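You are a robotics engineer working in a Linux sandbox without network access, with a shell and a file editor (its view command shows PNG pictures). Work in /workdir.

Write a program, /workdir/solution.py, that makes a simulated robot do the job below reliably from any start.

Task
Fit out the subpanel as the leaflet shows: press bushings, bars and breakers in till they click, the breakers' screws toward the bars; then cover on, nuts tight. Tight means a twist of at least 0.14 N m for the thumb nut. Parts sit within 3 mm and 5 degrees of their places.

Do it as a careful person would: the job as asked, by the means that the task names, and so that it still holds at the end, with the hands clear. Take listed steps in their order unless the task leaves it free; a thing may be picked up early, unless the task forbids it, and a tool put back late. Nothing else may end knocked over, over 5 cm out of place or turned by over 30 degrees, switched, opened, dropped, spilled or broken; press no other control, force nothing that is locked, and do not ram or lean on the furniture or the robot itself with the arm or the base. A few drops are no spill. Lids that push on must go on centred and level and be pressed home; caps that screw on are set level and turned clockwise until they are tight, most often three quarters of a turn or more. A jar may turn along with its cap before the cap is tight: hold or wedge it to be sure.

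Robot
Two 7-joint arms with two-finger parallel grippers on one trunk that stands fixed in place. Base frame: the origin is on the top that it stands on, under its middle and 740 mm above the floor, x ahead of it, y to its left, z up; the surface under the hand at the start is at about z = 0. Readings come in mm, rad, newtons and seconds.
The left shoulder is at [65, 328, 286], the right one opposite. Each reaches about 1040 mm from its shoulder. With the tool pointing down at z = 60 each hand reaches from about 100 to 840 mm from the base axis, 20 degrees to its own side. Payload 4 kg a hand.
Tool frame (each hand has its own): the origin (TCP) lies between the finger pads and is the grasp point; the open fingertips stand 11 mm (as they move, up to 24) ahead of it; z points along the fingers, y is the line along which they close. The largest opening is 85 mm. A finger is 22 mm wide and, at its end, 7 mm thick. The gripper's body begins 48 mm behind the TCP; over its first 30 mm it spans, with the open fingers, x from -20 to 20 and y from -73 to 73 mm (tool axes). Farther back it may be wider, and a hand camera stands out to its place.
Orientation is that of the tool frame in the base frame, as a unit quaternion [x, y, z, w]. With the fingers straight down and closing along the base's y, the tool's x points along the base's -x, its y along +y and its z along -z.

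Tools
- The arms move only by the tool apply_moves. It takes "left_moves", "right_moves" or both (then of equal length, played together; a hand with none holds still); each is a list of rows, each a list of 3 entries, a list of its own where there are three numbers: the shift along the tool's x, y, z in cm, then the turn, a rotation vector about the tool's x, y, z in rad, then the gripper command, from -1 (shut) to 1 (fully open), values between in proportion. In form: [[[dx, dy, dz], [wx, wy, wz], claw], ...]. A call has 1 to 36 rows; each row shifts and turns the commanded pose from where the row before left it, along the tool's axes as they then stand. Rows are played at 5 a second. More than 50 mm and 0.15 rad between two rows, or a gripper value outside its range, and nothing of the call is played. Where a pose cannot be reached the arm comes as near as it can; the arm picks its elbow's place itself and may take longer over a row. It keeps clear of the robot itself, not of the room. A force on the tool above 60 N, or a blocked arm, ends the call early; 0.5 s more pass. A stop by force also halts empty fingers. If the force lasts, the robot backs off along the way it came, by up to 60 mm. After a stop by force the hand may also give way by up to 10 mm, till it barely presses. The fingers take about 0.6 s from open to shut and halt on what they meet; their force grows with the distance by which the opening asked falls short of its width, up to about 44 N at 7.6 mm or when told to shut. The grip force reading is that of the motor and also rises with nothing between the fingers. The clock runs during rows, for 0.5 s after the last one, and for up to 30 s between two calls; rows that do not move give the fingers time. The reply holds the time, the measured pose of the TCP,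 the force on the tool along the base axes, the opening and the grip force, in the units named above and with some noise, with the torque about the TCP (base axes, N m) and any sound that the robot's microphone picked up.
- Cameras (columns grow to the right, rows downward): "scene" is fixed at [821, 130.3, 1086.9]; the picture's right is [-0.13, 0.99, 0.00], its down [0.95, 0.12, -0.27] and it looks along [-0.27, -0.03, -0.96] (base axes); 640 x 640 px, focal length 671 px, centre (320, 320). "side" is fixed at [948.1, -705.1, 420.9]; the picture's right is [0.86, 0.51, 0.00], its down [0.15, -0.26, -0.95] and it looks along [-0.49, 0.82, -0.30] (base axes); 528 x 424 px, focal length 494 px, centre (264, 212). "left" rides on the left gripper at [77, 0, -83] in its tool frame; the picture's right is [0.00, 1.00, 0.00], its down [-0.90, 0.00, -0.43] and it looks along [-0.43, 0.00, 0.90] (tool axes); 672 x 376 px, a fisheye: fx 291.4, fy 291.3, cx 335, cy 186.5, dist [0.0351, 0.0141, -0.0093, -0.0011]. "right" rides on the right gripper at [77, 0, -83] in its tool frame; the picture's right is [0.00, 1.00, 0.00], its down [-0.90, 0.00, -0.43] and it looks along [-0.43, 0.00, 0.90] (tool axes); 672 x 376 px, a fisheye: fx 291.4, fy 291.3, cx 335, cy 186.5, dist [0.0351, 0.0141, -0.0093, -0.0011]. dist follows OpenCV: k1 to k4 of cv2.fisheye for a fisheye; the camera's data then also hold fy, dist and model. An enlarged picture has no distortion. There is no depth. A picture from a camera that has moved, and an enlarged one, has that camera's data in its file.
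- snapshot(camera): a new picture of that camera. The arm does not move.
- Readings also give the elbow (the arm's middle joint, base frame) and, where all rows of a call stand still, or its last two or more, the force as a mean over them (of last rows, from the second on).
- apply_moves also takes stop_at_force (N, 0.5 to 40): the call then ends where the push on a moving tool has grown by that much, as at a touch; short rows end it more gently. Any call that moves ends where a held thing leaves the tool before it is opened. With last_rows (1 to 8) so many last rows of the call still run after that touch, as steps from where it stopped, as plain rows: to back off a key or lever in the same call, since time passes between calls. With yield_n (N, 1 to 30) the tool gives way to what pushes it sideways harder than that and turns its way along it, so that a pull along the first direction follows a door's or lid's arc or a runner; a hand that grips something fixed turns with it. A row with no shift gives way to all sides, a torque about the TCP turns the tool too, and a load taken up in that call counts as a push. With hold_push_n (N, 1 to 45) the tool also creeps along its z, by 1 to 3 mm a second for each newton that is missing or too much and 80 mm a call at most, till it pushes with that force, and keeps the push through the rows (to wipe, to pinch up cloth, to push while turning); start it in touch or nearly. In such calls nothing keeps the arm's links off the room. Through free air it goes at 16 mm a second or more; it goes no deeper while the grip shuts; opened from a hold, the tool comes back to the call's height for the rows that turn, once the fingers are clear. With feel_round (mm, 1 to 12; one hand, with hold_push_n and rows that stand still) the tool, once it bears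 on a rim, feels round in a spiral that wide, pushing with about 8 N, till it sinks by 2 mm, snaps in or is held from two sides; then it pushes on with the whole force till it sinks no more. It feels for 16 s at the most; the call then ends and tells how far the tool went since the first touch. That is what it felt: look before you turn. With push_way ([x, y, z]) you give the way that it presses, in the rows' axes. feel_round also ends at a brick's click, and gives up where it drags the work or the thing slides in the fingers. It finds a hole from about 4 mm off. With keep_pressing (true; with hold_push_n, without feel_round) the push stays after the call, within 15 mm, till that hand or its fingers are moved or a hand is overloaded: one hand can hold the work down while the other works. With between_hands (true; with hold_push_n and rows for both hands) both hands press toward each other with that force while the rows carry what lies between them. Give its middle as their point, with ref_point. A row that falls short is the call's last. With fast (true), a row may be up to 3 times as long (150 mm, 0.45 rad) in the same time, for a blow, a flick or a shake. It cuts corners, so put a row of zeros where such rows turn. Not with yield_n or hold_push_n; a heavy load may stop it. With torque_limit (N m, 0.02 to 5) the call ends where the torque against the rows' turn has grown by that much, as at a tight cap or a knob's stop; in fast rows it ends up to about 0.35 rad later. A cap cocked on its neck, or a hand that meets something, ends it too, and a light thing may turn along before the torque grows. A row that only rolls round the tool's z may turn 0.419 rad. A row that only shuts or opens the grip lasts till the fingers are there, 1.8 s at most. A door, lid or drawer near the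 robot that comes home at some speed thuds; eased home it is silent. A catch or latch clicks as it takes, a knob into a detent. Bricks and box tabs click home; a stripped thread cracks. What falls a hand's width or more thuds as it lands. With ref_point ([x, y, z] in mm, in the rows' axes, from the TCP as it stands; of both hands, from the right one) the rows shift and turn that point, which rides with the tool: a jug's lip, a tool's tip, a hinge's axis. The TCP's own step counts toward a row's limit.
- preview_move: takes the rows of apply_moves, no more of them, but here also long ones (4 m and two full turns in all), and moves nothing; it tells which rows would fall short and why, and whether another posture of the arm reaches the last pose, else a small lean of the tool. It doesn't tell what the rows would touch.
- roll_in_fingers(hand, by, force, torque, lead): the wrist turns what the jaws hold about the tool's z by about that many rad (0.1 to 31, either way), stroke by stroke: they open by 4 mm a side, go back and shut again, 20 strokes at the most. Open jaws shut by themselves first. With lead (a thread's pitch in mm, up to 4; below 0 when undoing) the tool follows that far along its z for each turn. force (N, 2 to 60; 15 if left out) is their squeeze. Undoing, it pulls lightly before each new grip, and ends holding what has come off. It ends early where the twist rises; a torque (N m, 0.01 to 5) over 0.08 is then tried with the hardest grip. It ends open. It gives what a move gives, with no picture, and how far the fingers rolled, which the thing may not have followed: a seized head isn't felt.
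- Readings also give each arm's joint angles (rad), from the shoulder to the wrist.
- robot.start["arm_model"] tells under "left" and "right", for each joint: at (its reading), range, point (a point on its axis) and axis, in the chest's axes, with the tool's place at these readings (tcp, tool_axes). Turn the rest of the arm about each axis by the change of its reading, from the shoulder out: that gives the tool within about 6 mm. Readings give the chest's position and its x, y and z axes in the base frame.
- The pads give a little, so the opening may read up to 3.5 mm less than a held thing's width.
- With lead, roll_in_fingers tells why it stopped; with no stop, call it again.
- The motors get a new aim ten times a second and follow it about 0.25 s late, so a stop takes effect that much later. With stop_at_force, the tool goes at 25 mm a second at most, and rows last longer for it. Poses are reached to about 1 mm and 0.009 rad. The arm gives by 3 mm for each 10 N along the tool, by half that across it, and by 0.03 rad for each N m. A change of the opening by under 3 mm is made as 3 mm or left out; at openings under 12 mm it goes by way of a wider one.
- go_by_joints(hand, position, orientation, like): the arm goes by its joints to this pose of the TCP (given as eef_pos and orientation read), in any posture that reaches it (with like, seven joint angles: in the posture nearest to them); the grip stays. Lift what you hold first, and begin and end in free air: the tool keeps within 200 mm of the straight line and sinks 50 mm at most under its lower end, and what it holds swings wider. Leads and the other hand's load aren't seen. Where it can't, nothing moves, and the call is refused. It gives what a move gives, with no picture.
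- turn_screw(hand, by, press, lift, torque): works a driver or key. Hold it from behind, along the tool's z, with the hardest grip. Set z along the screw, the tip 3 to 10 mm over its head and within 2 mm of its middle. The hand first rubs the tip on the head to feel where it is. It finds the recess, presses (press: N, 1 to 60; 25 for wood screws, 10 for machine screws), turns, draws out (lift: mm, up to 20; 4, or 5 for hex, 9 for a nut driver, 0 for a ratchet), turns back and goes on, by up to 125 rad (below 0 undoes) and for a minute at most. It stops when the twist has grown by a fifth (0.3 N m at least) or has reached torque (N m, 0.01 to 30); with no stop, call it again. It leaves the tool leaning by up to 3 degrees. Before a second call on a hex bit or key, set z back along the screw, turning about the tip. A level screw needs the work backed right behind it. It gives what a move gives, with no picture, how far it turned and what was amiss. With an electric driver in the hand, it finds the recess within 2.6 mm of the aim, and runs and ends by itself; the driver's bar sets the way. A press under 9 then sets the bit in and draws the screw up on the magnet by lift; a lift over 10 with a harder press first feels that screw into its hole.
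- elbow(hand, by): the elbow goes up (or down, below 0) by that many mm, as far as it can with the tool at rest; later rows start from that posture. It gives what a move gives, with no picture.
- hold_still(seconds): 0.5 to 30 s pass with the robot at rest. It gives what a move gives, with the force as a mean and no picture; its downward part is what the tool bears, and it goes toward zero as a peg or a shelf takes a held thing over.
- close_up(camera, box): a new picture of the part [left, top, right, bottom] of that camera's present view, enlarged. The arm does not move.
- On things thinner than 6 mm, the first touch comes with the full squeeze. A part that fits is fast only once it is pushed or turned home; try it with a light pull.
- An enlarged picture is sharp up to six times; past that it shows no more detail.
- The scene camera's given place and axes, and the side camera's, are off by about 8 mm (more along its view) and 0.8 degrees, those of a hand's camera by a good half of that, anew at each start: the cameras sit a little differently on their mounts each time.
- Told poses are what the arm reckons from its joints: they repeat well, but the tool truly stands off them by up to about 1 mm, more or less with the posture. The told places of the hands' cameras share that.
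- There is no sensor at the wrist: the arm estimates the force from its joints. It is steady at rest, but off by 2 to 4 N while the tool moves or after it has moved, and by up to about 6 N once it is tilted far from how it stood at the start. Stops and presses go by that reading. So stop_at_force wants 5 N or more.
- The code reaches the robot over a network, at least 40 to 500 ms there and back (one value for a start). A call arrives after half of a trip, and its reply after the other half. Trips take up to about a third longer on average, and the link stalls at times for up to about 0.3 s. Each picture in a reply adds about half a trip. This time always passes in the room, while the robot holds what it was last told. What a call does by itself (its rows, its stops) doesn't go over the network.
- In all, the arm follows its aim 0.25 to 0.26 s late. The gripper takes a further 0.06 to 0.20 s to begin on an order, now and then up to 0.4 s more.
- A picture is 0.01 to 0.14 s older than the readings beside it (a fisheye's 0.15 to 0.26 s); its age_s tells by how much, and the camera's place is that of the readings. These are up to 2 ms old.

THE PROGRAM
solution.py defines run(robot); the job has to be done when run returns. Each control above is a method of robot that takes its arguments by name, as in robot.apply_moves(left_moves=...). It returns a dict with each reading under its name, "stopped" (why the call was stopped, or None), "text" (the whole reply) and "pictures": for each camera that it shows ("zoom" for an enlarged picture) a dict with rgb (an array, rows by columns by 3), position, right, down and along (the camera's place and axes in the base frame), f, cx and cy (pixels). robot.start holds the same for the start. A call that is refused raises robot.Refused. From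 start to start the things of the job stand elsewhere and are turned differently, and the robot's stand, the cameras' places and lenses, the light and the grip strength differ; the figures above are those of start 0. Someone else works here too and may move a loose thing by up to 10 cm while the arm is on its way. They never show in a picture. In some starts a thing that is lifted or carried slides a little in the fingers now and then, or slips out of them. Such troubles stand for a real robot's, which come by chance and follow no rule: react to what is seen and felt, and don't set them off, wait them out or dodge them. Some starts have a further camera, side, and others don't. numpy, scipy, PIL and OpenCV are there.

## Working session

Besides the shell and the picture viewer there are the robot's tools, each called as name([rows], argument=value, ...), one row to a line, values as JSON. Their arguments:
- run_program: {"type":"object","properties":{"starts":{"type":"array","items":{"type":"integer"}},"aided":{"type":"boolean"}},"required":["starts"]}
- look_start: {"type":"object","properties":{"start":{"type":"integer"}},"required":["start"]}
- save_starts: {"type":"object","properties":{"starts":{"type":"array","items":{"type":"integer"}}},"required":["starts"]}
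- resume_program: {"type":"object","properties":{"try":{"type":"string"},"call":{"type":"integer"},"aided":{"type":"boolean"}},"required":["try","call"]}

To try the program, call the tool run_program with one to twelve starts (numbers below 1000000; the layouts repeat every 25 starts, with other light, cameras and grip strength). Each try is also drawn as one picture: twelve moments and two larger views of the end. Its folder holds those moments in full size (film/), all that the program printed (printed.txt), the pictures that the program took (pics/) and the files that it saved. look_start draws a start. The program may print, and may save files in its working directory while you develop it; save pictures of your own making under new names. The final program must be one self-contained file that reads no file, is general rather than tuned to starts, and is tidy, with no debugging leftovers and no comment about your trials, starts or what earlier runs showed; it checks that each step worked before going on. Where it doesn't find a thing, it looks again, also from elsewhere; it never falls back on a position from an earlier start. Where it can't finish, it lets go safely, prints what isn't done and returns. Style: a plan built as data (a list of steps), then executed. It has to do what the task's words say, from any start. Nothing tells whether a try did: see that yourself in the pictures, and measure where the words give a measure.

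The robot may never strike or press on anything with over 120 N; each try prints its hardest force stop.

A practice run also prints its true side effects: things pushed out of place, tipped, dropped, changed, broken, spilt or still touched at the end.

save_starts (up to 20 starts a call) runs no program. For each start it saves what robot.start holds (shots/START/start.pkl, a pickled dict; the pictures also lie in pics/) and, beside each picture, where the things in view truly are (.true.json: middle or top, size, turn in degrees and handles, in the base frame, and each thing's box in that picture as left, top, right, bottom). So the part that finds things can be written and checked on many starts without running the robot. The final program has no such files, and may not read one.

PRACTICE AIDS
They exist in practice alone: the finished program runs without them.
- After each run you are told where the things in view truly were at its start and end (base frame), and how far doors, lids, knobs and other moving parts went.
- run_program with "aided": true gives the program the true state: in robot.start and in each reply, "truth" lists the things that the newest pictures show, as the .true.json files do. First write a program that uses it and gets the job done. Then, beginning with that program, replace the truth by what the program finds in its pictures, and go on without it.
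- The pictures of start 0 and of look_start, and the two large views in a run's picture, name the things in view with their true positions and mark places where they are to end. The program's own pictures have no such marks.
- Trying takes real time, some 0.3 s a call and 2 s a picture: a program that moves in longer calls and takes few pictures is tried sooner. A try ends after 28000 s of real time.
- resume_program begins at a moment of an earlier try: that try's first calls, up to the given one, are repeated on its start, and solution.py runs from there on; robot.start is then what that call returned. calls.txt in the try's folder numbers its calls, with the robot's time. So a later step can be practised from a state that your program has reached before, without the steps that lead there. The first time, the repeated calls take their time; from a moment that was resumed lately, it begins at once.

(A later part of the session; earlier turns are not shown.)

```bash
cd /workdir/dev; cat src/a_geom.py src/b_shapes.py src/c_vision.py
```

```text
"""Fits out the subpanel: bushings, bars, breakers, cover, thumb nuts.

Parts are found by fitting their known shapes to the edges in the pictures.  A part that lies on
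its side is turned upright by passing it from one hand to the other.  Units: mm, rad, N.
"""
from dataclasses import dataclass, field
from functools import cached_property, lru_cache, partial
from itertools import product

import cv2
import numpy as np
from scipy.optimize import least_squares
from scipy.spatial.transform import Rotation

X, Y, Z = np.eye(3)
DEG = np.pi / 180
FINGERS_DOWN = np.diag([-1.0, 1.0, -1.0])


# ---------------------------------------------------------------- geometry

def turn(vector):
    return cv2.Rodrigues(np.asarray(vector, float))[0]


def turn_of(matrix):
    return Rotation.from_matrix(matrix[:3, :3]).as_rotvec()


def pose(place=(0, 0, 0), axes=None):
    out = np.eye(4)
    out[:3, 3] = place
    if axes is not None:
        out[:3, :3] = axes
    return out


def spin(vector):
    return pose(axes=turn(vector))


def inverse(frame):
    return pose(-frame[:3, :3].T @ frame[:3, 3], frame[:3, :3].T)


def carry(frame, points):
    return np.asarray(points, float) @ frame[:3, :3].T + frame[:3, 3]


def shifted(frame, by):
    return pose(by) @ frame


def as_frame(six):
    return pose(six[:3], turn(six[3:]))


def as_six(frame):
    return np.r_[frame[:3, 3], turn_of(frame)]


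def unit(vectors):
    return vectors / (np.linalg.norm(vectors, axis=-1, keepdims=True) + 1e-12)


def gap(a, b):
    """Distance and angle between two frames."""
    cosine = (np.trace(a[:3, :3].T @ b[:3, :3]) - 1) / 2
    return np.linalg.norm(a[:3, 3] - b[:3, 3]), np.arccos(np.clip(cosine, -1, 1))


def swing_between(a, b):
    """The least turn that brings one direction onto another."""
    axis = np.cross(a, b)
    return unit(axis) * np.arctan2(np.linalg.norm(axis), a @ b)


def heading(vector):
    return np.arctan2(vector[1], vector[0])


def rectangle(x0, x1, y0, y1, z, inset=0.0):
    x0, x1, y0, y1 = x0 + inset, x1 - inset, y0 + inset, y1 - inset
    return np.array([[x0, y0, z], [x1, y0, z], [x1, y1, z], [x0, y1, z]], float)


def circle(x, y, radius, z, count=20):
    angles = np.arange(count) * 2 * np.pi / count
    return np.c_[x + radius * np.cos(angles), y + radius * np.sin(angles), np.full(count, z)]


def ball(centre, radius):
    return centre + radius * np.r_[np.eye(3), -np.eye(3)]


def backed(tool, by):
    return tool @ pose(-Z * by)


def tilt_of(tool):
    """How far the fingers point from straight down."""
    return np.arccos(np.clip(-tool[2, 2], -1, 1))


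class Shape:
    """Convex solids with sample points on their edges and on their coloured faces."""

    def __init__(self, spacing=2.5):
        self.spacing = spacing
        self.solids, self.boxes, self.corners = [], [], []
        self._edges, self._patches = [], []

    def edge(self, a, b, left, right, smooth=False):
        count = max(1, int(np.linalg.norm(b - a) / self.spacing + 0.37))
        for share in (np.arange(count) + 0.5) / count:
            self._edges.append(np.r_[a + share * (b - a), unit(b - a), left, right, smooth])

    def outline(self, ring, normal=Z):
        for a, b in zip(ring, np.roll(ring, -1, 0)):
            self.edge(a, b, normal, normal)
        return self

    def paint(self, label, low, high, normal):
        """Marks a face by four points within it."""
        low, high = np.array(low, float), np.array(high, float)
        for shares in ((0.25, 0.25, 0.25), (0.25, 0.75, 0.75), (0.75, 0.25, 0.75), (0.75, 0.75, 0.25)):
            self._patches.append((label, np.r_[low + shares * (high - low), normal]))
        return self

    def paint_box(self, label, low, high):
        for axis, (side, corner) in product(range(3), ((-1, low), (1, high))):
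            flat = np.arange(3) == axis
            self.paint(label, np.where(flat, corner, low), np.where(flat, corner, high), side * flat)
        return self

    def loft(self, rings, edges=True, foot=True):
        """A convex solid through level rings, listed from the bottom up."""
        rings = np.array(rings)
        ahead = np.roll(rings, -1, 1)
        sides = unit(np.cross((ahead - rings)[:-1], rings[1:] - rings[:-1]))
        count = rings.shape[1]
        normals = np.r_[sides.reshape(-1, 3), [-Z, Z]]
        points = np.r_[rings[:-1].reshape(-1, 3), rings[[0, -1], 0]]
        self.solids.append(np.c_[normals, (normals * points).sum(1)])
        self.corners.append(rings.reshape(-1, 3))
        self.boxes.append((rings.min((0, 1)), rings.max((0, 1))))
        if edges:
            faces = np.r_[np.tile(-Z, (1, count, 1)), sides, np.tile(Z, (1, count, 1))]
            for level, k in product(range(len(rings)), range(count)):
                if level or foot:
                    self.edge(rings[level, k], ahead[level, k], faces[level, k], faces[level + 1, k])
                if level and rings[level, k, 2] - rings[level - 1, k, 2] > self.spacing:
                    self.edge(rings[level - 1, k], rings[level, k], sides[level - 1, k - 1],
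                              sides[level - 1, k], count > 4)
        return self

    def block(self, x0, x1, y0, y1, z0, z1, below=0.0, above=0.0, **options):
        levels = [(z0, below)] + [(z0 + below, 0)] * bool(below) + [(z1 - above, 0)] * bool(above)
        return self.loft([rectangle(x0, x1, y0, y1, *level) for level in levels + [(z1, above)]], **options)

    def drum(self, x, y, radius, z0, z1, above=0.0, **options):
        levels = [(radius, z0)] + [(radius, z1 - above)] * bool(above) + [(radius - above, z1)]
        return self.loft([circle(x, y, *level) for level in levels], **options)

    def done(self):
        table = np.array(self._edges).reshape(-1, 13)
        self.points, self.tangents, self.left, self.right = (table[:, k:k + 3] for k in (0, 3, 6, 9))
        self.smooth = table[:, 12] > 0
        self.labels = np.array([label for label, _ in self._patches])
        self.patches = np.array([row for _, row in self._patches]).reshape(-1, 6)
        self.corners = np.concatenate(self.corners)
        self.centres, self.halves = np.mean(self.boxes, 1), np.ptp(self.boxes, axis=1) / 2
        self.low, self.high = self.corners.min(0), self.corners.max(0)
        self.middle, self.radius = (self.low + self.high) / 2, np.linalg.norm(self.high - self.low) / 2
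        self.grain = max(1.0, self.radius / 100)
        return self

    def hides(self, frame, eye, points, margin=0.0):
        """Which of the points cannot be seen from the eye because this shape stands in the way."""
        back = inverse(frame)
        start, rays = carry(back, points), carry(back, eye) - carry(back, points)
        lengths = np.linalg.norm(rays, axis=1)
        rays /= lengths[:, None]
        hidden = np.zeros(len(start), bool)
        near = np.flatnonzero(np.linalg.norm(np.cross(self.middle - start, rays), axis=1) < self.radius + margin)
        for planes in self.solids if len(near) else ():
            room = planes[:, 3] + margin - 0.15 - start[near] @ planes[:, :3].T
            rate = rays[near] @ planes[:, :3].T + 1e-12
            enter = np.where(rate < 0, room / rate, 0).max(1)
            leave = np.where(rate > 0, room / rate, np.inf).min(1)
            hidden[near] |= (np.maximum(enter, 0) < leave) & (enter < lengths[near])
        return hidden

    def edges_seen_from(self, eye):
        sight = unit(eye - self.points)
        left, right = (self.left * sight).sum(1), (self.right * sight).sum(1)
        facing = np.where(self.smooth, left * right < 0, np.maximum(left, right) > 0.03)
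        index = np.flatnonzero(facing & (np.abs((self.tangents * sight).sum(1)) < 0.95))
        return index[~self.hides(np.eye(4), eye, self.points[index])]

    def blocks(self, frame):
        """The boxes round the solids, as rows of centre, half sizes and axes."""
        rows = np.empty((len(self.boxes), 15))
        rows[:, :3], rows[:, 3:6], rows[:, 6:] = carry(frame, self.centres), self.halves, frame[:3, :3].ravel()
        return rows


def outside(points, blocks):
    """For each block and point, how far the point lies outside the block along the block's three axes."""
    return np.abs((points - blocks[:, None, :3]) @ blocks[:, 6:].reshape(-1, 3, 3)) - blocks[:, None, 3:6]


def distances(one, other, beyond=30.0):
    """For each block of `one`, a lower bound of its distance from `other`; below zero they overlap."""
    out = np.full(len(one), float(beyond))
    radii, middle = np.sqrt((one[:, 3:6] ** 2).sum(1)) + beyond, one[:, :3].mean(0)
    other = other[outside(middle, other).max((1, 2)) < (np.sqrt(((one[:, :3] - middle) ** 2).sum(1)) + radii).max()]
    k, i = np.nonzero((np.maximum(outside(one[:, :3], other), 0) ** 2).sum(2) < radii ** 2)
    one, other = one[i], other[k]
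    a, b = one[:, 6:].reshape(-1, 3, 3), other[:, 6:].reshape(-1, 3, 3)
    rows_a, rows_b = a.transpose(0, 2, 1), b.transpose(0, 2, 1)

    def parted(axes, pairs):
        spans = np.abs(axes @ a[pairs]) @ one[pairs, 3:6, None] + np.abs(axes @ b[pairs]) @ other[pairs, 3:6, None]
        return (np.abs(axes @ (other[pairs, :3] - one[pairs, :3])[..., None]) - spans).max((1, 2), initial=-np.inf)

    found = parted(np.concatenate([rows_a, rows_b], 1), slice(None))
    close = np.flatnonzero(found < beyond)
    crossed = np.cross(rows_a[close, :, None], rows_b[close, None]).reshape(-1, 9, 3)
    found[close] = np.maximum(found[close], parted(unit(crossed + 1e-6 * rows_a[close, :1]), close))
    np.minimum.at(out, i, found)
    return out
# ---------------------------------------------------------------- the things of the job
# Panel frame: x along the row of slots, y toward the cable holes, z up from the board it stands on.

BOARD_TOP, PITCH, FLOOR, SLOT_FLOOR, RIM = 14.0, 25.4, 6.7, 12.2, 56.0
HOLES = [(x, 68.0) for x in (-75.0, -15.0, 45.0)]
STUDS = [(108.0, 82.0), (-108.0, -82.0)]
HOLDERS = {"neutral bar": (-30.0, -68.7), "ground bar": (70.0, -68.7)}


def slot_x(number):
    return (number - 4.5) * PITCH


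def panel_shape():
    shape = Shape(3.0)
    for x in map(slot_x, range(1, 9)):
        shape.outline(rectangle(x - 5.2, x + 5.2, 13.8, 30.2, SLOT_FLOOR))
        shape.paint("mark", (x - 5, 14, SLOT_FLOOR), (x + 5, 30, SLOT_FLOOR), Z)
        shape.outline(rectangle(x - 9.7, x + 9.7, -8.7, 8.7, SLOT_FLOOR))
    shape.outline(rectangle(-125, 125, -100, 100, RIM)).outline(rectangle(-122, 122, -97, 97, RIM))
    for side in (1, -1):
        shape.block(*sorted((side * 122, side * 125)), -100, 100, 0, RIM, edges=False)
        shape.block(-125, 125, *sorted((side * 97, side * 100)), 0, RIM, edges=False)
    for x, y in STUDS:
        shape.block(x - 7, x + 7, y - 7, y + 7, FLOOR, RIM, foot=False).drum(x, y, 2.5, RIM, 69.5, edges=False)
    for x, y in HOLES:
        shape.outline(circle(x, y, 11, FLOOR))
    return shape.block(-107.5, 107.5, -39.3, 39.3, FLOOR, SLOT_FLOOR, edges=False).block(
        -125, 125, -100, 100, 0, FLOOR, edges=False).done()


def breaker_shape(poles):
    half, toggle = 12.7 * poles - 0.3, 12.7 * poles - 7.7
    shape = Shape()
    shape.block(1 - half, half - 1, -35, 35, 0, 7, below=1.6).block(-half, half, -36, 36, 7, 44)
    shape.block(-half, half, -22, 22, 44, 58, above=1.4).block(-toggle, toggle, 2.4, 10.8, 58, 65.3)
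    for x in (np.arange(poles) - (poles - 1) / 2) * PITCH:
        shape.outline(circle(x, -29, 5.2, 44.6, 12))
        shape.outline(rectangle(x - 5.1, x + 5.1, 20, 34.7, -36.2)[:, [0, 2, 1]], -Y)
        shape.paint("metal", (x - 5, -36.2, 20), (x + 5, -36.2, 34), -Y)
        shape.paint("metal", (x - 4.5, -33.5, 44.6), (x + 4.5, -24.5, 44.6), Z)
    shape.paint_box("mark", (-toggle, 2.4, 58), (toggle, 10.8, 65.3))
    for side in (1, -1):
        shape.paint("body", (side * half, -36, 0), (side * half, 36, 44), side * X)
        shape.paint("body", (-half, side * 12, 58), (half, side * 22, 58), Z)
    return shape.paint("body", (-half, 36, 7), (half, 36, 44), Y).done()


def bar_shape(half, screws, pitch):
    shape = Shape(2.0)
    shape.block(-half, half, -7, 7, 0, 9, below=1.2).block(2.4 - half, half - 2.4, -6.1, 6.1, 9, 20.6)
    for x in (np.arange(screws) - (screws - 1) / 2) * pitch:
        shape.outline(circle(x, 0, 3, 21, 8))
        for side in (1, -1):
            shape.outline(circle(x, 14.5, 2, side * 6.2, 6)[:, [0, 2, 1]], side * Y)
    for side in (1, -1):
        shape.paint("mark", (-half, side * 7, 1), (half, side * 7, 9), side * Y)
        shape.paint("body", (-half, side * 6.1, 9), (half, side * 6.1, 12), side * Y)
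        shape.paint("body", (-half, side * 3.5, 20.6), (half, side * 6, 20.6), Z)
    return shape.paint("mark", (-half, -7, 0), (half, 7, 0), -Z).done()


def bushing_shape():
    shape = Shape().drum(0, 0, 10.5, 0, 6).drum(0, 0, 14, 6, 16, above=1.0)
    return shape.outline(circle(0, 0, 8.5, 16)).paint("body", (-15.4, -15.4, 16), (15.4, 15.4, 16), Z).done()


def nut_shape():
    shape = Shape().drum(0, 0, 10.2, 0, 11).outline(circle(0, 0, 3.7, 11, 10))
    return shape.paint("body", (-10, -10, 11), (10, 10, 11), Z).done()


def cover_shape():
    shape = Shape(4.0).outline(rectangle(-125, 125, -100, 100, 2)).outline(rectangle(-102.2, 102.2, -22.8, 22.8, 2))
    for side, (x, y) in zip((1, -1), STUDS):
        shape.block(-125, 125, *sorted((side * 22.8, side * 100)), 0, 2, edges=False)
        shape.block(*sorted((side * 102.2, side * 125)), -22.8, 22.8, 0, 2, edges=False)
        shape.block(-29, 29, side * 56 - 6, side * 56 + 6, 2, 20, above=1.2).outline(circle(x, y, 3.3, 2, 8))
        shape.paint("body", (-125, side * 70, 2), (125, side * 100, 2), Z)
    return shape.done()


def leaflet_shape():
    shape = Shape(8.0).block(-210, 210, 0, 316, -3, 0, edges=False).outline(rectangle(-210, 210, 0, 316, 0))
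    for side, label in ((1, "right"), (-1, "left")):
        shape.paint("body", (side * 200, 0, 0), (side * 206, 160, 0), Z)
        shape.paint(label, (side * 216, 0, 0), (side * 232, 160, 0), Z)
    return shape.paint("front", (-300, -12, 0), (300, -8, 0), Z).done()


def tray_shape():
    shape = Shape(4.0).block(-60, 60, -60, 60, 0, 26)
    return shape.paint("body", (-60, -60, 26), (60, 60, 26), Z).done()


def bench_shape():
    """The table, the board, and the stops that hold the panel on it."""
    shape = Shape(200.0).block(-900, 900, -400, 900, -60, -BOARD_TOP).block(-360, 360, -220, 120, -BOARD_TOP, 0)
    return shape.block(-138, -125, -30, 30, 0, 12).block(125, 138, -30, 30, 0, 12).block(-30, 30, -113, -100, 0, 12).done()


def bench_edges():
    """The board's sides and the table's front."""
    spans = [(-360, 360, y, y + 0.1) for y in (-220, 120)] + [(x, x + 0.1, -220, 120) for x in (-360, 360)]
    return [Shape(1e3).block(*span, -BOARD_TOP, 0).done() for span in spans + [(-700, 700, -500, -262)]]


def fingertip(opening):
    """How far the fingertips stand ahead of the TCP."""
    return np.sqrt(57.5 ** 2 - (opening / 2 - 5.7) ** 2) - 33


def pads_shape():
< truncated lines 346-386 >
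...n (half - 10, 10 - half):
        clamps += [Clamp(Y, 72, (x, 0, 22), 10), Clamp(Z, 58, (x, -12, 29), 8)]
        clamps += [Clamp(Z, 44, (x, y, 22), 8) for y in (-35, 35)]
    return clamps + [Clamp(X, 2 * half, (0, y, 29), 10) for y in (-22, 0, 22)]


def bar_clamps(half):
    clamps = [Clamp(Y, 12.2, (x, 0, 15), 4, True) for x in (0, -8, 8)]
    if half < 38:
        clamps.append(Clamp(X, 2 * half, (0, 0, 7), 4))
    for x in (half - 9, 0, 9 - half):
        clamps += [Clamp(Z, 21, (x, 0, 10.5), 4), Clamp(Y, 14, (x, 0, 5), 4)]
    return clamps + [Clamp(Y, 12.2, (x, 0, 15), 4) for x in (half - 12, 12 - half)]


@dataclass(eq=False)
class Kind:
    """A sort of thing.

    rests: the ways it comes to lie, the upright one first, each with the turn after which it repeats.
    turns: how many turns about its z leave it the same.
    """
    name: str
    shape: Shape
    colours: dict
    rests: list
    count: int = 1
    clamps: list = field(default_factory=list)
    turns: int = 1
    leans: bool = False

    @cached_property
    def symmetries(self):
        return [spin(Z * FULL * k / self.turns) for k in range(self.turns)]


def breaker(name, shape, body, toggle, count):
    rests = [(UPRIGHT, FULL), (turn(Y * np.pi / 2), FULL), (turn(-Y * np.pi / 2), FULL)]
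    return Kind(name, shape, {"body": body, "mark": toggle, "metal": "brass"}, rests, count,
                breaker_clamps(shape.high[0]), leans=True)


def bar(name, shape, body, base):
    return Kind(name, shape, {"body": body, "mark": base}, [(UPRIGHT, np.pi), (turn(X * 94 * DEG), FULL)], 1,
                bar_clamps(shape.high[0]), 2, True)


UPRIGHT, FULL = np.eye(3), 2 * np.pi
BENCH, BENCH_EDGES, PADS, SINGLE = bench_shape(), bench_edges(), pads_shape(), breaker_shape(1)
STUD = Shape(1.0).drum(0, 0, 2.5, 0, 11.5, foot=False).outline(circle(0, 0, 3.3, 0)).done()
PANEL = Kind("panel", panel_shape(), {"mark": "coral"}, [(UPRIGHT, FULL)])
KINDS = {kind.name: kind for kind in (
    Kind("bushing", bushing_shape(), {"body": "coral"}, [(UPRIGHT, 0.01)], 3, [Clamp(Y, 28, (0, 0, 11), 4, True)], 24),
    Kind("nut", nut_shape(), {"body": "silver"}, [(UPRIGHT, 0.01)], 2, [Clamp(Y, 20.4, (0, 0, 7), 2.5, True)], 24),
    bar("neutral bar", bar_shape(42, 9, 8.5), "silver", "white"),
    bar("ground bar", bar_shape(28, 6, 8.0), "brass", "green"),
    breaker("60 A breaker", breaker_shape(2), "black", "orange", 1),
    breaker("30 A breaker", SINGLE, "white", "green", 1),
    breaker("20 A breaker", SINGLE, "grey", "red", 2),
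    breaker("15 A breaker", SINGLE, "black", "blue", 3),
    Kind("cover", cover_shape(), {"body": "grey"}, [(UPRIGHT, np.pi)], 1,
         [Clamp(Y, 12, (0, y, 11), 7.5, True) for y in (-56, 56)], 2),
    Kind("leaflet", leaflet_shape(), {"body": "white", "left": "dull", "right": "dull", "front": "dull"},
         [(turn(-Z * 0.3) @ turn(X * 57 * DEG), 0.6)]),
    Kind("tray", tray_shape(), {"body": "red"}, [(UPRIGHT, np.pi / 2)]))}
# ---------------------------------------------------------------- fitting shapes to pictures

def told_frame(picture):
    return pose(picture["position"], turn(turn_of(np.c_[picture["right"], picture["down"], picture["along"]])))


class View:
    """One pinhole picture.  `mounts` holds the correction of each camera's told place."""

    def __init__(self, camera, picture, mounts, screens=()):
        self.camera, self.mounts, self.screens = camera, mounts, list(screens)
        self.told = told_frame(picture)
        self.focal, self.centre = float(picture["f"]), np.array([picture["cx"], picture["cy"]], float) - 0.5
        self.rgb = picture["rgb"]
        self.size = np.array(self.rgb.shape[1::-1])
        self.tones = cv2.GaussianBlur(np.log(self.rgb.astype(np.float32) + 40), (0, 0), 0.8)
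        self.brightness = np.log(np.percentile(self.rgb[::4, ::4].mean(2), 70) + 10)
        self.unexplained = np.ones(self.rgb.shape[:2], np.uint8)

    @property
    def frame(self):
        return self.told @ self.mounts[self.camera]

    def project(self, points):
        local = carry(inverse(self.frame), points)
        depth = np.maximum(local[..., 2], 1.0)
        return self.centre + self.focal * local[..., :2] / depth[..., None], depth

    def pass_over(self, things):
        """Keeps searches from being drawn to the edges of these things."""
        self.unexplained[:] = 1
        for shape, frame, _ in things:
            pixels, depth = self.project(carry(frame, shape.corners))
            if depth.min() > 20:
                hull = cv2.convexHull(np.round(pixels).astype(np.int32))
                cv2.fillConvexPoly(self.unexplained, hull, 0)
                cv2.polylines(self.unexplained, [hull], True, 0, int(4 * self.focal / depth.mean()) + 1)

    def shows(self, points, others=(), border=4):
        pixels, _ = self.project(points)
        seen = ((pixels > border) & (pixels < self.size - 1 - border)).all(1)
        eye = self.frame[:3, 3]
        for shape, frame, margin in self.screens + list(others):
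            index = np.flatnonzero(seen)
            seen[index] = ~shape.hides(frame, eye, points[index], margin)
        return seen


def sample(image, pixels):
    grid = pixels.reshape(len(pixels), -1, 2).astype(np.float32)
    values = cv2.remap(image, grid, None, cv2.INTER_LINEAR, borderMode=cv2.BORDER_REPLICATE)
    return values.reshape(pixels.shape[:-1] + image.shape[2:])


def visible_edges(view, shape, frame, others=()):
    """Indices of the edge samples that the view can show."""
    index = shape.edges_seen_from(carry(inverse(frame), view.frame[:3, 3]))
    return index[view.shows(carry(frame, shape.points[index]), others)]


def match_edges(view, shape, frame, index, reach):
    """Looks across each sample for the picture's edge, `reach` mm at most to either side.

    Gives the points, the direction in which each is measured, its offset in mm and its strength.
    """
    points = carry(frame, shape.points[index])
    pixels, depth = view.project(points)
    along = unit(view.project(points + 0.1 * shape.tangents[index] @ frame[:3, :3].T)[0] - pixels)
    across = along[:, ::-1] * [-1, 1]
    scale = view.focal / np.median(depth)
    span = max(reach * scale, 1.5)
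    steps = np.arange(-int(span) - 3, int(span) + 4)
    width = max(1.0, 0.7 * scale) * np.array([-1, 0, 1])
    grid = (pixels[:, None, None] + steps[:, None, None] * across[:, None, None]
            + width[:, None] * along[:, None, None])
    profile = sample(view.tones, grid).mean(2)
    slope = np.linalg.norm(profile[:, 2:] - profile[:, :-2], axis=2)
    before, middle, after = slope[:, :-2], slope[:, 1:-1], slope[:, 2:]
    offsets = steps[2:-2] + np.clip((after - before) / (4 * middle - 2 * after - 2 * before + 1e-6), -0.5, 0.5)
    strength = np.where((middle >= before) & (middle > after), middle ** 2 / (middle ** 2 + 0.08 ** 2), 0)
    best = np.arange(len(index)), (strength * np.exp(-2 * (offsets / span) ** 2)).argmax(1)
    local = np.c_[across, -(across * (pixels - view.centre)).sum(1) / view.focal]
    return points, local @ view.frame[:3, :3].T, offsets[best] * depth / view.focal, strength[best]


def weights(offsets, strength, reach):
    return strength / (1 + (offsets / (0.4 * reach)) ** 2) ** 2


def nudged(frame, pivot, step):
    return pose(pivot + step[:3]) @ spin(step[3:]) @ pose(-pivot) @ frame


def fit(shape, frame, view, reaches, spread, others=(), expected=None, axes=np.eye(3)):
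    """Moves the shape onto the picture's edges.

    `spread` tells how far it may stray from the expected frame, in three shifts and three turns along `axes`.
    """
    expected = frame if expected is None else expected
    basis = np.kron(np.eye(2), axes)
    prior = basis @ np.diag(1 / np.square(spread)) @ basis.T
    for count, reach in enumerate(reaches):
        if count % 3 == 0:
            index = visible_edges(view, shape, frame, others)
        pivot = carry(frame, shape.middle)
        normal = prior.copy()
        pull = prior @ np.r_[carry(expected, shape.middle) - pivot, cv2.Rodrigues(expected[:3, :3] @ frame[:3, :3].T)[0].ravel()]
        if len(index) > 3:
            points, ways, offsets, strength = match_edges(view, shape, frame, index, reach)
            rates = np.c_[ways, np.cross(points - pivot, ways)]
            weighted = rates * weights(offsets, strength, reach)[:, None] / (0.4 + 0.3 * reach) ** 2
            normal += weighted.T @ rates
            pull += weighted.T @ offsets
        frame = nudged(frame, pivot, np.linalg.solve(normal, pull))
    return frame


def agreement(shape, frame, view, others=(), reach=1.5):
    """The share of the visible edge samples that lie on edges of the picture, and their number.

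    Samples on the silhouette count double.
    """
    index = visible_edges(view, shape, frame, others)
    if len(index) <= 3:
        return 0.0, 0
    _, _, offsets, strength = match_edges(view, shape, frame, index, reach)
    sight = carry(inverse(frame), view.frame[:3, 3]) - shape.points[index]
    weight = 1 + ((shape.left[index] * sight).sum(1) * (shape.right[index] * sight).sum(1) < 0)
    return weight @ (strength * np.exp(-(1.5 * offsets / reach) ** 2)) / (weight.sum() + 4), len(index)


def edge_maps(view, plane, half, cell):
    """How much each cell of a square in the plane looks like an edge, for twelve directions."""
    steps = np.arange(-half, half + 1) * cell
    grid = np.stack([*np.meshgrid(steps, steps), np.zeros((len(steps), len(steps)))], -1)
    pixels, depth = view.project(carry(plane, grid))
    blurred = cv2.GaussianBlur(view.tones, (0, 0), max(0.3, 0.4 * cell * view.focal / depth[half, half]))
    flat = sample(blurred, pixels)
    dx, dy = cv2.Sobel(flat, -1, 1, 0, scale=0.25), cv2.Sobel(flat, -1, 0, 1, scale=0.25)
    xx, yy, xy = (dx * dx).sum(2), (dy * dy).sum(2), (dx * dy).sum(2)
    total = xx + yy + 1e-9
    inside = ((pixels > 1) & (pixels < view.size - 2)).all(2)
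    strength = total / (total + 0.12 ** 2) * inside * sample(view.unexplained, pixels)
    maps = [strength * ((xx * s * s + yy * c * c - 2 * xy * s * c) / total) ** 5
            for s, c in zip(np.sin(np.arange(12) * np.pi / 12), np.cos(np.arange(12) * np.pi / 12))]
    return [(50 * (each + cv2.dilate(each, np.ones((3, 3))))).astype(np.uint16) for each in maps]


def search(view, shape, guesses, plane, reach, cell, count):
    """Slides each guessed frame over the plane, `reach` mm each way; gives the frames that match best."""
    eye, half, margin = carry(inverse(plane), view.frame[:3, 3]), int(reach / cell), int(1.5 * shape.radius / cell) + 3
    maps, side, peaks = edge_maps(view, plane, half + margin, cell), 2 * half + 1, []
    window = np.ones((2 * min(6, int(0.2 * shape.radius / cell) + 1) + 1,) * 2)

    def flattened(points):
        return (eye + (points - eye) * (eye[2] / (eye[2] - points[:, 2:])))[:, :2] / cell

    for guess in guesses:
        index, local = shape.edges_seen_from(carry(inverse(guess), view.frame[:3, 3])), inverse(plane) @ guess
        index = index[::len(index) // 130 + 1]
        spots = flattened(carry(local, shape.points[index]))
        ways = flattened(carry(local, shape.points[index] + shape.tangents[index])) - spots
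        bins = np.round(np.arctan2(ways[:, 1], ways[:, 0]) * 12 / np.pi).astype(int) % 12
        score = np.zeros((side, side), np.uint16)
        for (x, y), way in zip(np.clip(np.round(spots).astype(int) + margin, 0, 2 * margin).tolist(), bins):
            score += maps[way][y:y + side, x:x + side]
        rows, columns = np.nonzero((score == cv2.dilate(score, window)) & (score > 5 * len(index)))
        for k in np.argsort(score[rows, columns])[:-count - 1:-1]:
            shift = plane[:3, :2] @ [columns[k] - half, rows[k] - half] * cell
            peaks.append((score[rows[k], columns[k]] / 100 / (len(index) + 8), shift, guess))
    best = []
    for score, shift, guess in sorted(peaks, key=lambda peak: -peak[0])[:40 * count]:
        rivals = [other for _, moved, other in best if np.linalg.norm(moved - shift) < 0.4 * shape.radius]
        if len(best) < count and len(rivals) < 4 and all(gap(guess, other)[1] > 0.4 for other in rivals):
            best.append((score, shift, guess))
    return [(score, shifted(guess, shift)) for score, shift, guess in best]


def turned_about(shape, rest, place, step, span=2 * np.pi):
    """Frames that have the shape's middle over the place and its foot on it, turned step by step."""
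    height = -((shape.corners - shape.middle) @ rest[2]).min()
    return [pose(place + Z * height, turn(Z * yaw) @ rest) @ pose(-shape.middle) for yaw in np.arange(0, span - 1e-6, step)]


def nearer_and_farther(view, shape, frame, offsets):
    sight = unit(carry(frame, shape.middle) - view.frame[:3, 3])
    return [shifted(frame, sight * offset) for offset in offsets]


def best_fit(shape, starts, view, reaches, spread, **options):
    """The best agreement and its frame, of the fits from several starts."""
    frames = [fit(shape, start, view, reaches, spread, **options) for start in starts]
    scores = [agreement(shape, frame, view, options.get("others", ()), max(reaches[-1], 1.5))[0] for frame in frames]
    return max(scores), frames[np.argmax(scores)]


def sight_panel(view, rough):
    """The panel's frame as an uncalibrated picture shows it."""
    guesses = [frame for yaw in (-3, -1.5, 0, 1.5, 3)
               for frame in nearer_and_farther(view, PANEL.shape, rough @ spin(Z * yaw * DEG), (-16, -12, -8, -4, 0, 4, 8, 12, 16))]
    frame = search(view, PANEL.shape, guesses, shifted(rough, Z * 20), 45, 1.5, 1)[0][1]
    for offsets in ((-6, -3, 0, 3, 6), (-3, 0, 3)):
        score, frame = best_fit(PANEL.shape, nearer_and_farther(view, PANEL.shape, frame, offsets), view,
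                                (6, 5, 4, 3, 3, 2, 2, 1.5, 1), (30, 30, 30, 0.02, 0.02, 0.1))
    return score, frame


def sight_pads(view, tool):
    """The tool's frame as an uncalibrated picture shows its open fingers."""
    view.screens = []
    guesses = nearer_and_farther(view, PADS, tool, np.arange(-12, 13, 2))
    plane = pose(carry(tool, PADS.middle), view.frame[:3, :3] @ FINGERS_DOWN)
    starts = [frame for _, frame in search(view, PADS, guesses, plane, 14, 0.7, 2)]
    return best_fit(PADS, starts, view, (2, 2, 1.5, 1, 1, 0.7, 0.7), (8, 8, 8, 0.01, 0.01, 0.01))


def patch_tones(view, shape, frame, others=()):
    """Label, redness, blueness and brightness of each marked point that the view shows."""
    points, normals = carry(frame, shape.patches[:, :3]), shape.patches[:, 3:] @ frame[:3, :3].T
    eye = view.frame[:3, 3]
    seen = ((unit(eye - points) * normals).sum(1) > 0.25) & view.shows(points, [(shape, frame, 0.0), *others])
    if not seen.any():
        return shape.labels[seen], np.zeros((0, 3))
    red, green, blue = np.log(np.exp(sample(view.tones, view.project(points[seen])[0])) - 30).T
    return shape.labels[seen], np.c_[red - green, blue - green, (red + green + blue) / 3 - view.brightness]
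```

```bash
cd /workdir/dev; sed -n 108,160p src/b_shapes.py; cat src/d_arms.py src/e_cameras.py
```

```text
def fingertip(opening):
    """How far the fingertips stand ahead of the TCP."""
    return np.sqrt(57.5 ** 2 - (opening / 2 - 5.7) ** 2) - 33


def pads_shape():
    """The edges of the wide open finger pads that the hand's own camera sees; their corners are rounded."""
    shape, tip = Shape(1.5), fingertip(85)
    for side in (1, -1):
        face, seam, back = side * np.array([42.7, 44.1, 49.3])
        shape.block(-9, 9, *sorted((face + 2 * side, face + 3 * side)), tip - 20, tip - 10, edges=False)
        for ends in (((11, seam, -36), (11, seam, -5)), ((11, back, -20), (11, back, -5)),
                     ((-11, face, -30), (-11, face, -5)), ((-6, face, 0), (6, face, 0)),
                     ((9.5, face, -1.5), (9.5, back, -1.5)), ((11, seam, -37.5), (11, back, -37.5))):
            shape.edge(*(np.array(ends) + Z * tip), X, X)
    return shape.done()


@lru_cache(None)
def hand_shape(opening, with_wrist=True):
    shape, tip, face = Shape(), fingertip(opening), opening / 2
    finger = [(11, face, face + 7.5, tip - 38, tip), (11, face + 7.5, face + 13, tip - 42, tip - 4),
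              (19.5, 0.4 * face + 4, face + 17, tip - 62, tip - 37), (13.5, face + 6, face + 23, tip - 50, tip - 41),
              (13.5, face + 6, face + 31, tip - 62, tip - 45), (20, 0, 73, -100, min(tip - 62, -48))]
    for side, (x, y0, y1, z0, z1) in product((1, -1), finger):
        shape.block(-x, x, *sorted((side * y0, side * y1)), z0, z1, edges=False)
    shape.block(-20, 20, -30, 30, -80, -48, edges=False)
    if with_wrist:
        for box in ((-60, 46, -46, 46, -130, -72), (62, 105, -20, 20, -118, -76),
                    (-48, 95, -52, 52, -190, -130), (-50, 50, -50, 50, -350, -190)):
            shape.block(*box, edges=False)
    return shape.done()


@dataclass(eq=False)
class Clamp:
    """Two faces that the fingers can take, the point between them, and how far the tips may pass that point."""
    axis: np.ndarray
    width: float
    centre: tuple
    depth: float
    seats: bool = False


def breaker_clamps(half):
    clamps = [Clamp(Y, 44, (x, 0, 51), 6, True) for x in (0, 2.5)]
    for x in (half - 10, 10 - half):
        clamps += [Clamp(Y, 72, (x, 0, 22), 10), Clamp(Z, 58, (x, -12, 29), 8)]
        clamps += [Clamp(Z, 44, (x, y, 22), 8) for y in (-35, 35)]
    return clamps + [Clamp(X, 2 * half, (0, y, 29), 10) for y in (-22, 0, 22)]


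def bar_clamps(half):
# ---------------------------------------------------------------- the arms

HANDS = ("left", "right")
OTHER = {"left": "right", "right": "left"}
SIDE = {"left": 1, "right": -1}
ROW_MM, ROW_RAD, HIGH, LINK_RADIUS, STIFFNESS = 45.0, 0.14, 350.0, 48.0, 2.7


class Arm:
    """The joints of one arm: where they put the tool, and how they follow it."""

    def __init__(self, start, hand):
        model = start["arm_model"][hand]
        chest = pose(start["chest position"], np.array(start["chest axes"]).T)
        self.zero, self.range = np.array(model["at"]), np.array(model["range"])
        self.points, self.axes = carry(chest, model["point"]), unit(np.array(model["axis"])) @ chest[:3, :3].T
        self.tool = chest @ pose(model["tcp"], turn(turn_of(np.array(model["tool_axes"]).T)))
        self.twists = np.zeros((7, 4, 4))
        for twist, point, axis in zip(self.twists, self.points, self.axes):
            twist[:3, :3] = np.cross(np.eye(3), axis)
            twist[:3, 3] = -twist[:3, :3] @ point
        self.squares = self.twists @ self.twists
        self.shoulder = np.r_[self.points[0, :2], self.points[1, 2]]

    def chain(self, angles):
        """The tool's frame, and a point and the direction of each joint's axis."""
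        change = (angles - self.zero)[:, None, None]
        moves = np.eye(4) + np.sin(change) * self.twists + (1 - np.cos(change)) * self.squares
        for k in range(1, 7):
            moves[k] = moves[k - 1] @ moves[k]
        points = (moves[:, :3, :3] @ self.points[..., None])[..., 0] + moves[:, :3, 3]
        return moves[6] @ self.tool, points, (moves[:, :3, :3] @ self.axes[..., None])[..., 0]

    def follow(self, angles, goal, raise_elbow=False, rounds=4):
        """The joint angles after the tool has gone to the goal, or None if it does not get there."""
        angles = np.array(angles, float)
        for _ in range(rounds):
            tool, points, axes = self.chain(angles)
            error = np.r_[(goal[:3, 3] - tool[:3, 3]) / 1000, cv2.Rodrigues(goal[:3, :3] @ tool[:3, :3].T)[0].ravel()]
            if np.abs(error).max() < 2e-3 and not (raise_elbow and abs(angles[2]) > 0.03):
                return angles
            arms = (tool[:3, 3] - points) / 1000
            linear = axes[:, [1, 2, 0]] * arms[:, [2, 0, 1]] - axes[:, [2, 0, 1]] * arms[:, [1, 2, 0]]
            rates = np.vstack([linear.T, axes.T] + [np.eye(7)[2]] * raise_elbow)
            error = np.r_[error, [-angles[2]] * raise_elbow]
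            change = rates.T @ np.linalg.solve(rates @ rates.T + 1e-5 * np.eye(len(rates)), error)
            angles += change * min(1.0, 0.5 / (np.abs(change).max() + 1e-9))
        return None

    def slack(self, angles):
        """How far the joints are from their ends and the elbow from being straight."""
        return min((angles - self.range[:, 0]).min(), (self.range[:, 1] - angles).min(), angles[3] - 0.3)

    def posture(self, goal):
        """The joint angles that reach the goal with the elbow up, or None."""
        wrist = goal[:3, 3] - 309.5 * goal[:3, 2] - self.shoulder
        if not 235 < np.linalg.norm(wrist) < 730:
            return None
        angles = np.array([0, 0.5, 0, 1.5, 0, 1.1, 0])
        tool = self.chain(angles)[0]
        angles[0] = self.axes[0, 2] * (heading(wrist) - heading(tool[:3, 3] - self.shoulder))
        tool, _, axes = self.chain(angles)
        angles[6] = swing_and_twist(tool, goal)[1] * np.sign(axes[6] @ tool[:3, 2])
        angles = self.follow(angles, goal, True, 14)
        return None if angles is None else (angles + np.pi) % (2 * np.pi) - np.pi

    def links(self, angles):
        """Points along the upper arm and the forearm."""
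        shoulder, elbow, wrist = self.chain(angles)[1][1::2]
        shares = np.arange(1, 8)[:, None] / 7
        return np.r_[shoulder + shares * (elbow - shoulder), elbow + shares * (wrist - elbow)]

    def room(self, angles, obstacles):
        return np.sqrt((np.maximum(outside(self.links(angles), obstacles), 0) ** 2).sum(2).min()) - LINK_RADIUS


def swing_and_twist(start, goal):
    """The least turn that brings one z onto the other, and the roll about z that is then left."""
    swing = swing_between(start[:3, 2], goal[:3, 2])
    return swing, heading((turn(swing) @ start[:3, :3]).T @ goal[:3, 0])


def fingers_down(place, yaw):
    """The tool pointing down, with its x, the camera's side, toward `yaw`."""
    return pose(place, turn(Z * (yaw + np.pi)) @ FINGERS_DOWN)


def line(start, goal, step=ROW_MM):
    distance, angle = gap(start, goal)
    count = int(max(distance / step, angle / ROW_RAD)) + 1
    rotation = turn_of(inverse(start) @ goal)
    return [pose(start[:3, 3] + share * (goal - start)[:3, 3], start[:3, :3] @ turn(share * rotation))
            for share in np.arange(1, count + 1) / count]


def arc(start, goal, centre, height, bulge, long_way):
    """Up to a height, round the centre and down again; halfway it bulges upward and inward."""
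    ends = [shifted(frame, Z * max(0.0, height - frame[2, 3])) for frame in (start, goal)]
    swing, twist = swing_and_twist(*ends)
    twist -= long_way * 2 * np.pi * np.sign(twist)
    a, b = (np.r_[np.linalg.norm(p[:2] - centre[:2]), heading(p - centre), p[2]] for p in (ends[0][:3, 3], ends[1][:3, 3]))
    length = np.linalg.norm(np.abs(b - a) * [1, max(a[0], b[0]), 1] + 4 * bulge * np.array([0.5, 0, 1]))
    count = int(max(length / ROW_MM, np.hypot(np.linalg.norm(swing), twist) / ROW_RAD)) + 1
    frames = line(start, ends[0]) if ends[0][2, 3] > start[2, 3] else []
    for share in np.arange(1, count + 1) / count:
        radius, angle, z = a + share * (b - a) + 4 * share * (1 - share) * bulge * np.array([-0.5, 0, 1])
        frames.append(pose((centre[0] + radius * np.cos(angle), centre[1] + radius * np.sin(angle), z),
                           turn(share * swing) @ start[:3, :3] @ turn(share * twist * Z)))
    return frames + (line(ends[1], goal) if ends[1][2, 3] > goal[2, 3] else [])


class Trouble(Exception):
    """A step did not go as it should; it may work when tried afresh."""


class Rig:
    """The robot's calls, in frames and millimetres.  `aims` are the frames that the tools were last sent to."""

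    def __init__(self, robot):
        self.robot, self.reading = robot, robot.start
        self.arms = {hand: Arm(robot.start, hand) for hand in HANDS}
        self.asked, self.clicks = {hand: 85.0 for hand in HANDS}, 0
        self.aims = {hand: self.tool(hand) for hand in HANDS}

    def call(self, name, **arguments):
        try:
            reply = getattr(self.robot, name)(**arguments)
        except self.robot.Refused as refusal:
            raise Trouble(f"{name} was refused: {refusal}") from None
        self.clicks += "snap" in reply["text"].partition("heard")[2]
        if "left_eef_pos" in reply:
            self.reading = reply
            if name != "elbow" and "hand" in arguments:
                self.aims[arguments["hand"]] = self.tool(arguments["hand"])
        return reply

    def tool(self, hand):
        return pose(self.reading[f"{hand}_eef_pos"], Rotation.from_quat(self.reading[f"{hand}_orientation"]).as_matrix())

    def joints(self, hand):
        return np.array(self.reading[f"{hand}_joint angles"])

    def width(self, hand):
        return self.reading[f"{hand}_grip_width"]

    def force(self, hand):
        return np.array(self.reading[f"{hand}_contact_force"])

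    def blocks(self, hand):
        links = [np.r_[point, [LINK_RADIUS] * 3, np.eye(3).ravel()] for point in self.arms[hand].links(self.joints(hand))]
        return np.r_[hand_shape(round(self.width(hand))).blocks(self.tool(hand)), links]

    def play(self, hand, frames, opening=None, **options):
        """Moves the tool through the frames; gives the last reply."""
        if opening is not None:
            self.asked[hand] = float(np.clip(opening, 0, 85))
        before, rows = self.aims[hand], []
        for frame in frames:
            step = inverse(before) @ frame
            rows.append([list(step[:3, 3] / 10), list(turn_of(step)), self.asked[hand] / 42.5 - 1])
            before = frame
        for first in range(0, len(rows), 36):
            reply = self.call("apply_moves", **{f"{hand}_moves": rows[first:first + 36]}, **options)
            if reply["stopped"]:
                break
        self.aims[hand] = self.tool(hand) if reply["stopped"] else before
        return reply

    def go(self, hand, goal, opening=None, step=ROW_MM, **options):
        return self.play(hand, line(self.aims[hand], goal, step), opening, **options)

    def grip(self, hand, opening):
        return self.play(hand, [self.aims[hand]], opening)

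    def push(self, hand, force, **options):
        """Presses straight down; the arm gives, so its aim then lies deeper than the tool."""
        aim = self.aims[hand]
        reply = self.play(hand, [aim] * 4, hold_push_n=force, push_way=list(-aim[2, :3]), **options)
        self.aims[hand] = shifted(self.tool(hand), -Z * max(0.0, self.force(hand)[2]) / STIFFNESS)
        return reply

    def by_joints(self, hand, goal, like):
        return self.call("go_by_joints", hand=hand, position=list(goal[:3, 3]), like=list(like),
                         orientation=list(Rotation.from_matrix(goal[:3, :3]).as_quat()))

    def route(self, hand, goal, body, obstacles):
        """The cheapest free way to the goal, as stretches between which the elbow is raised."""
        arm, start = self.arms[hand], self.aims[hand]
        needed = min(25.0, distances(np.r_[body(start), body(goal)], obstacles).min() - 2)
        ways = [arc(start, goal, arm.shoulder, *options) for options in product((0, 190, 260, 350), (0, 90), (False, True))]
        for frames in sorted(ways, key=len):
            angles, stretches = self.joints(hand), [[]]
            checked = (frame for before, after in zip([start] + frames, frames) for frame in line(before, after, 25))
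            if any(distances(body(frame), obstacles).min() < needed for frame in checked):
                continue
            for before, frame in zip([start] + frames, frames):
                after = arm.follow(angles, frame)
                if after is None or arm.slack(after) < 0.04 or abs(after[2] * np.sin(after[1])) > 0.5:
                    angles = arm.follow(angles, before, True, 14)
                    after = None if angles is None else arm.follow(angles, frame)
                    stretches.append([])
                if after is None or arm.slack(after) < 0.03 or arm.room(after, obstacles) < 0:
                    break
                angles = after
                stretches[-1].append(frame)
            else:
                return stretches
        return None

    def travel(self, hand, goal, body, obstacles, opening=None):
        """Takes a free way to the goal; failing that, the arm changes its posture high above the bench."""
        stretches = self.route(hand, goal, body, obstacles)
        if stretches is None:
            start, high = (shifted(frame, Z * (HIGH + 30 - frame[2, 3])) for frame in (self.tool(hand), goal))
            like = self.arms[hand].posture(high)
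            if like is None:
                raise Trouble(f"the {hand} hand has no free way")
            self.sure(self.go(hand, start))
            self.sure(self.by_joints(hand, high, like))
            stretches = self.route(hand, goal, body, obstacles)
            if stretches is None:
                raise Trouble(f"the {hand} hand has no free way down")
        for number, frames in enumerate(stretches):
            if number:
                self.call("elbow", hand=hand, by=300)
            if frames:
                self.sure(self.play(hand, frames, opening))
        self.settle(hand, goal, 2.0)

    def settle(self, hand, goal, within=0.5):
        """Lets the tool come to rest at the goal, and corrects what it still stands off."""
        for attempt in range(4):
            distance, angle = gap(self.tool(hand), goal)
            if max(distance, 80 * angle) < within * (1 + attempt / 3):
                return
            if attempt:
                self.aims[hand] = self.tool(hand)
            self.sure(self.go(hand, goal))
        if gap(self.tool(hand), goal)[0] > within + 2:
            self.aims[hand] = self.tool(hand)
            raise Trouble(f"the {hand} hand does not reach its aim")

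    @staticmethod
    def sure(reply):
        if reply["stopped"]:
            raise Trouble(reply["stopped"])
# ---------------------------------------------------------------- the cameras

class Cameras:
    """Takes enlarged pictures of places in the room."""

    def __init__(self, rig):
        self.rig, self.lenses = rig, rig.robot.start["pictures"]
        self.mounts = {camera: np.eye(4) for camera in ("scene", *HANDS)}
        self.seats = {hand: inverse(rig.tool(hand)) @ told_frame(self.lenses[hand]) for hand in HANDS}

    def frame(self, camera):
        told = self.rig.tool(camera) @ self.seats[camera] if camera in HANDS else told_frame(self.lenses[camera])
        return told @ self.mounts[camera]

    def pixels(self, camera, points):
        lens, local = self.lenses[camera], carry(inverse(self.frame(camera)), points)
        angle = np.arctan2(np.linalg.norm(local[:, :2], axis=1), local[:, 2])
        radius = np.tan(angle)
        if lens.get("model") == "fisheye":
            radius = angle * np.polyval([*lens["dist"][::-1], 1], angle ** 2)
        return [lens["cx"], lens["cy"]] + lens["f"] * radius[:, None] * unit(local[:, :2])

    def overview(self):
        return View("scene", self.rig.call("snapshot", camera="scene")["pictures"]["scene"], self.mounts)

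    def look(self, camera, points):
        """A picture that just takes in the points, as far as the camera sees them."""
        size = np.array(self.lenses[camera]["rgb"].shape[1::-1])
        pixels = np.clip(self.pixels(camera, points), 0, size)
        half = np.clip(np.ptp(pixels, axis=0).max() / 2, size.max() / 12, size.min() / 2)
        centre = np.clip((pixels.min(0) + pixels.max(0)) / 2, half, size - half)
        reply = self.rig.call("close_up", camera=camera, box=[int(v) for v in np.r_[centre - half, centre + half]])
        screens = [(hand_shape(round(self.rig.width(hand)), hand != camera), self.rig.tool(hand), 2.0)
                   for hand in HANDS]
        return View(camera, reply["pictures"]["zoom"], self.mounts, screens)

    def aim(self, hand, target, distance, axes):
        """The tool's frame, with these axes, that has the target in the middle of the hand's picture."""
        return pose(target - axes @ carry(self.seats[hand], distance * Z), axes)

    def align(self, hand, sightings, pads):
        """Sets the camera's mount so that its sightings of the panel and of its own fingers agree.

        A sighting is the camera's told frame and the frame seen from it; with the pads the tool's frame comes too.
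        Gives the panel's frame.
        """
        def misfit(values):
            mount, panel = as_frame(values[:6]), sightings[0][1] @ as_frame(values[6:])
            errors = [as_six(inverse(panel) @ told @ mount @ inverse(told) @ seen) for told, seen in sightings]
            near = [carry(told @ mount @ inverse(told) @ seen, PADS.middle) - carry(tool, PADS.middle) for told, seen, tool in pads]
            return np.r_[np.ravel(errors / np.array([0.6, 0.6, 0.7, 0.004, 0.004, 0.003])), np.median(near, 0) / 0.2,
                         values[:6] / [6, 6, 6, 0.01, 0.01, 0.01], panel[2, 3] - BOARD_TOP, panel[2, :2] / 0.002]

        solution = least_squares(misfit, np.zeros(12))
        if np.abs(solution.fun).max() > 6:
            raise Trouble(f"the {hand} camera's pictures of the panel disagree")
        self.mounts[hand] = as_frame(solution.x[:6])
        return sightings[0][1] @ as_frame(solution.x[6:])
```

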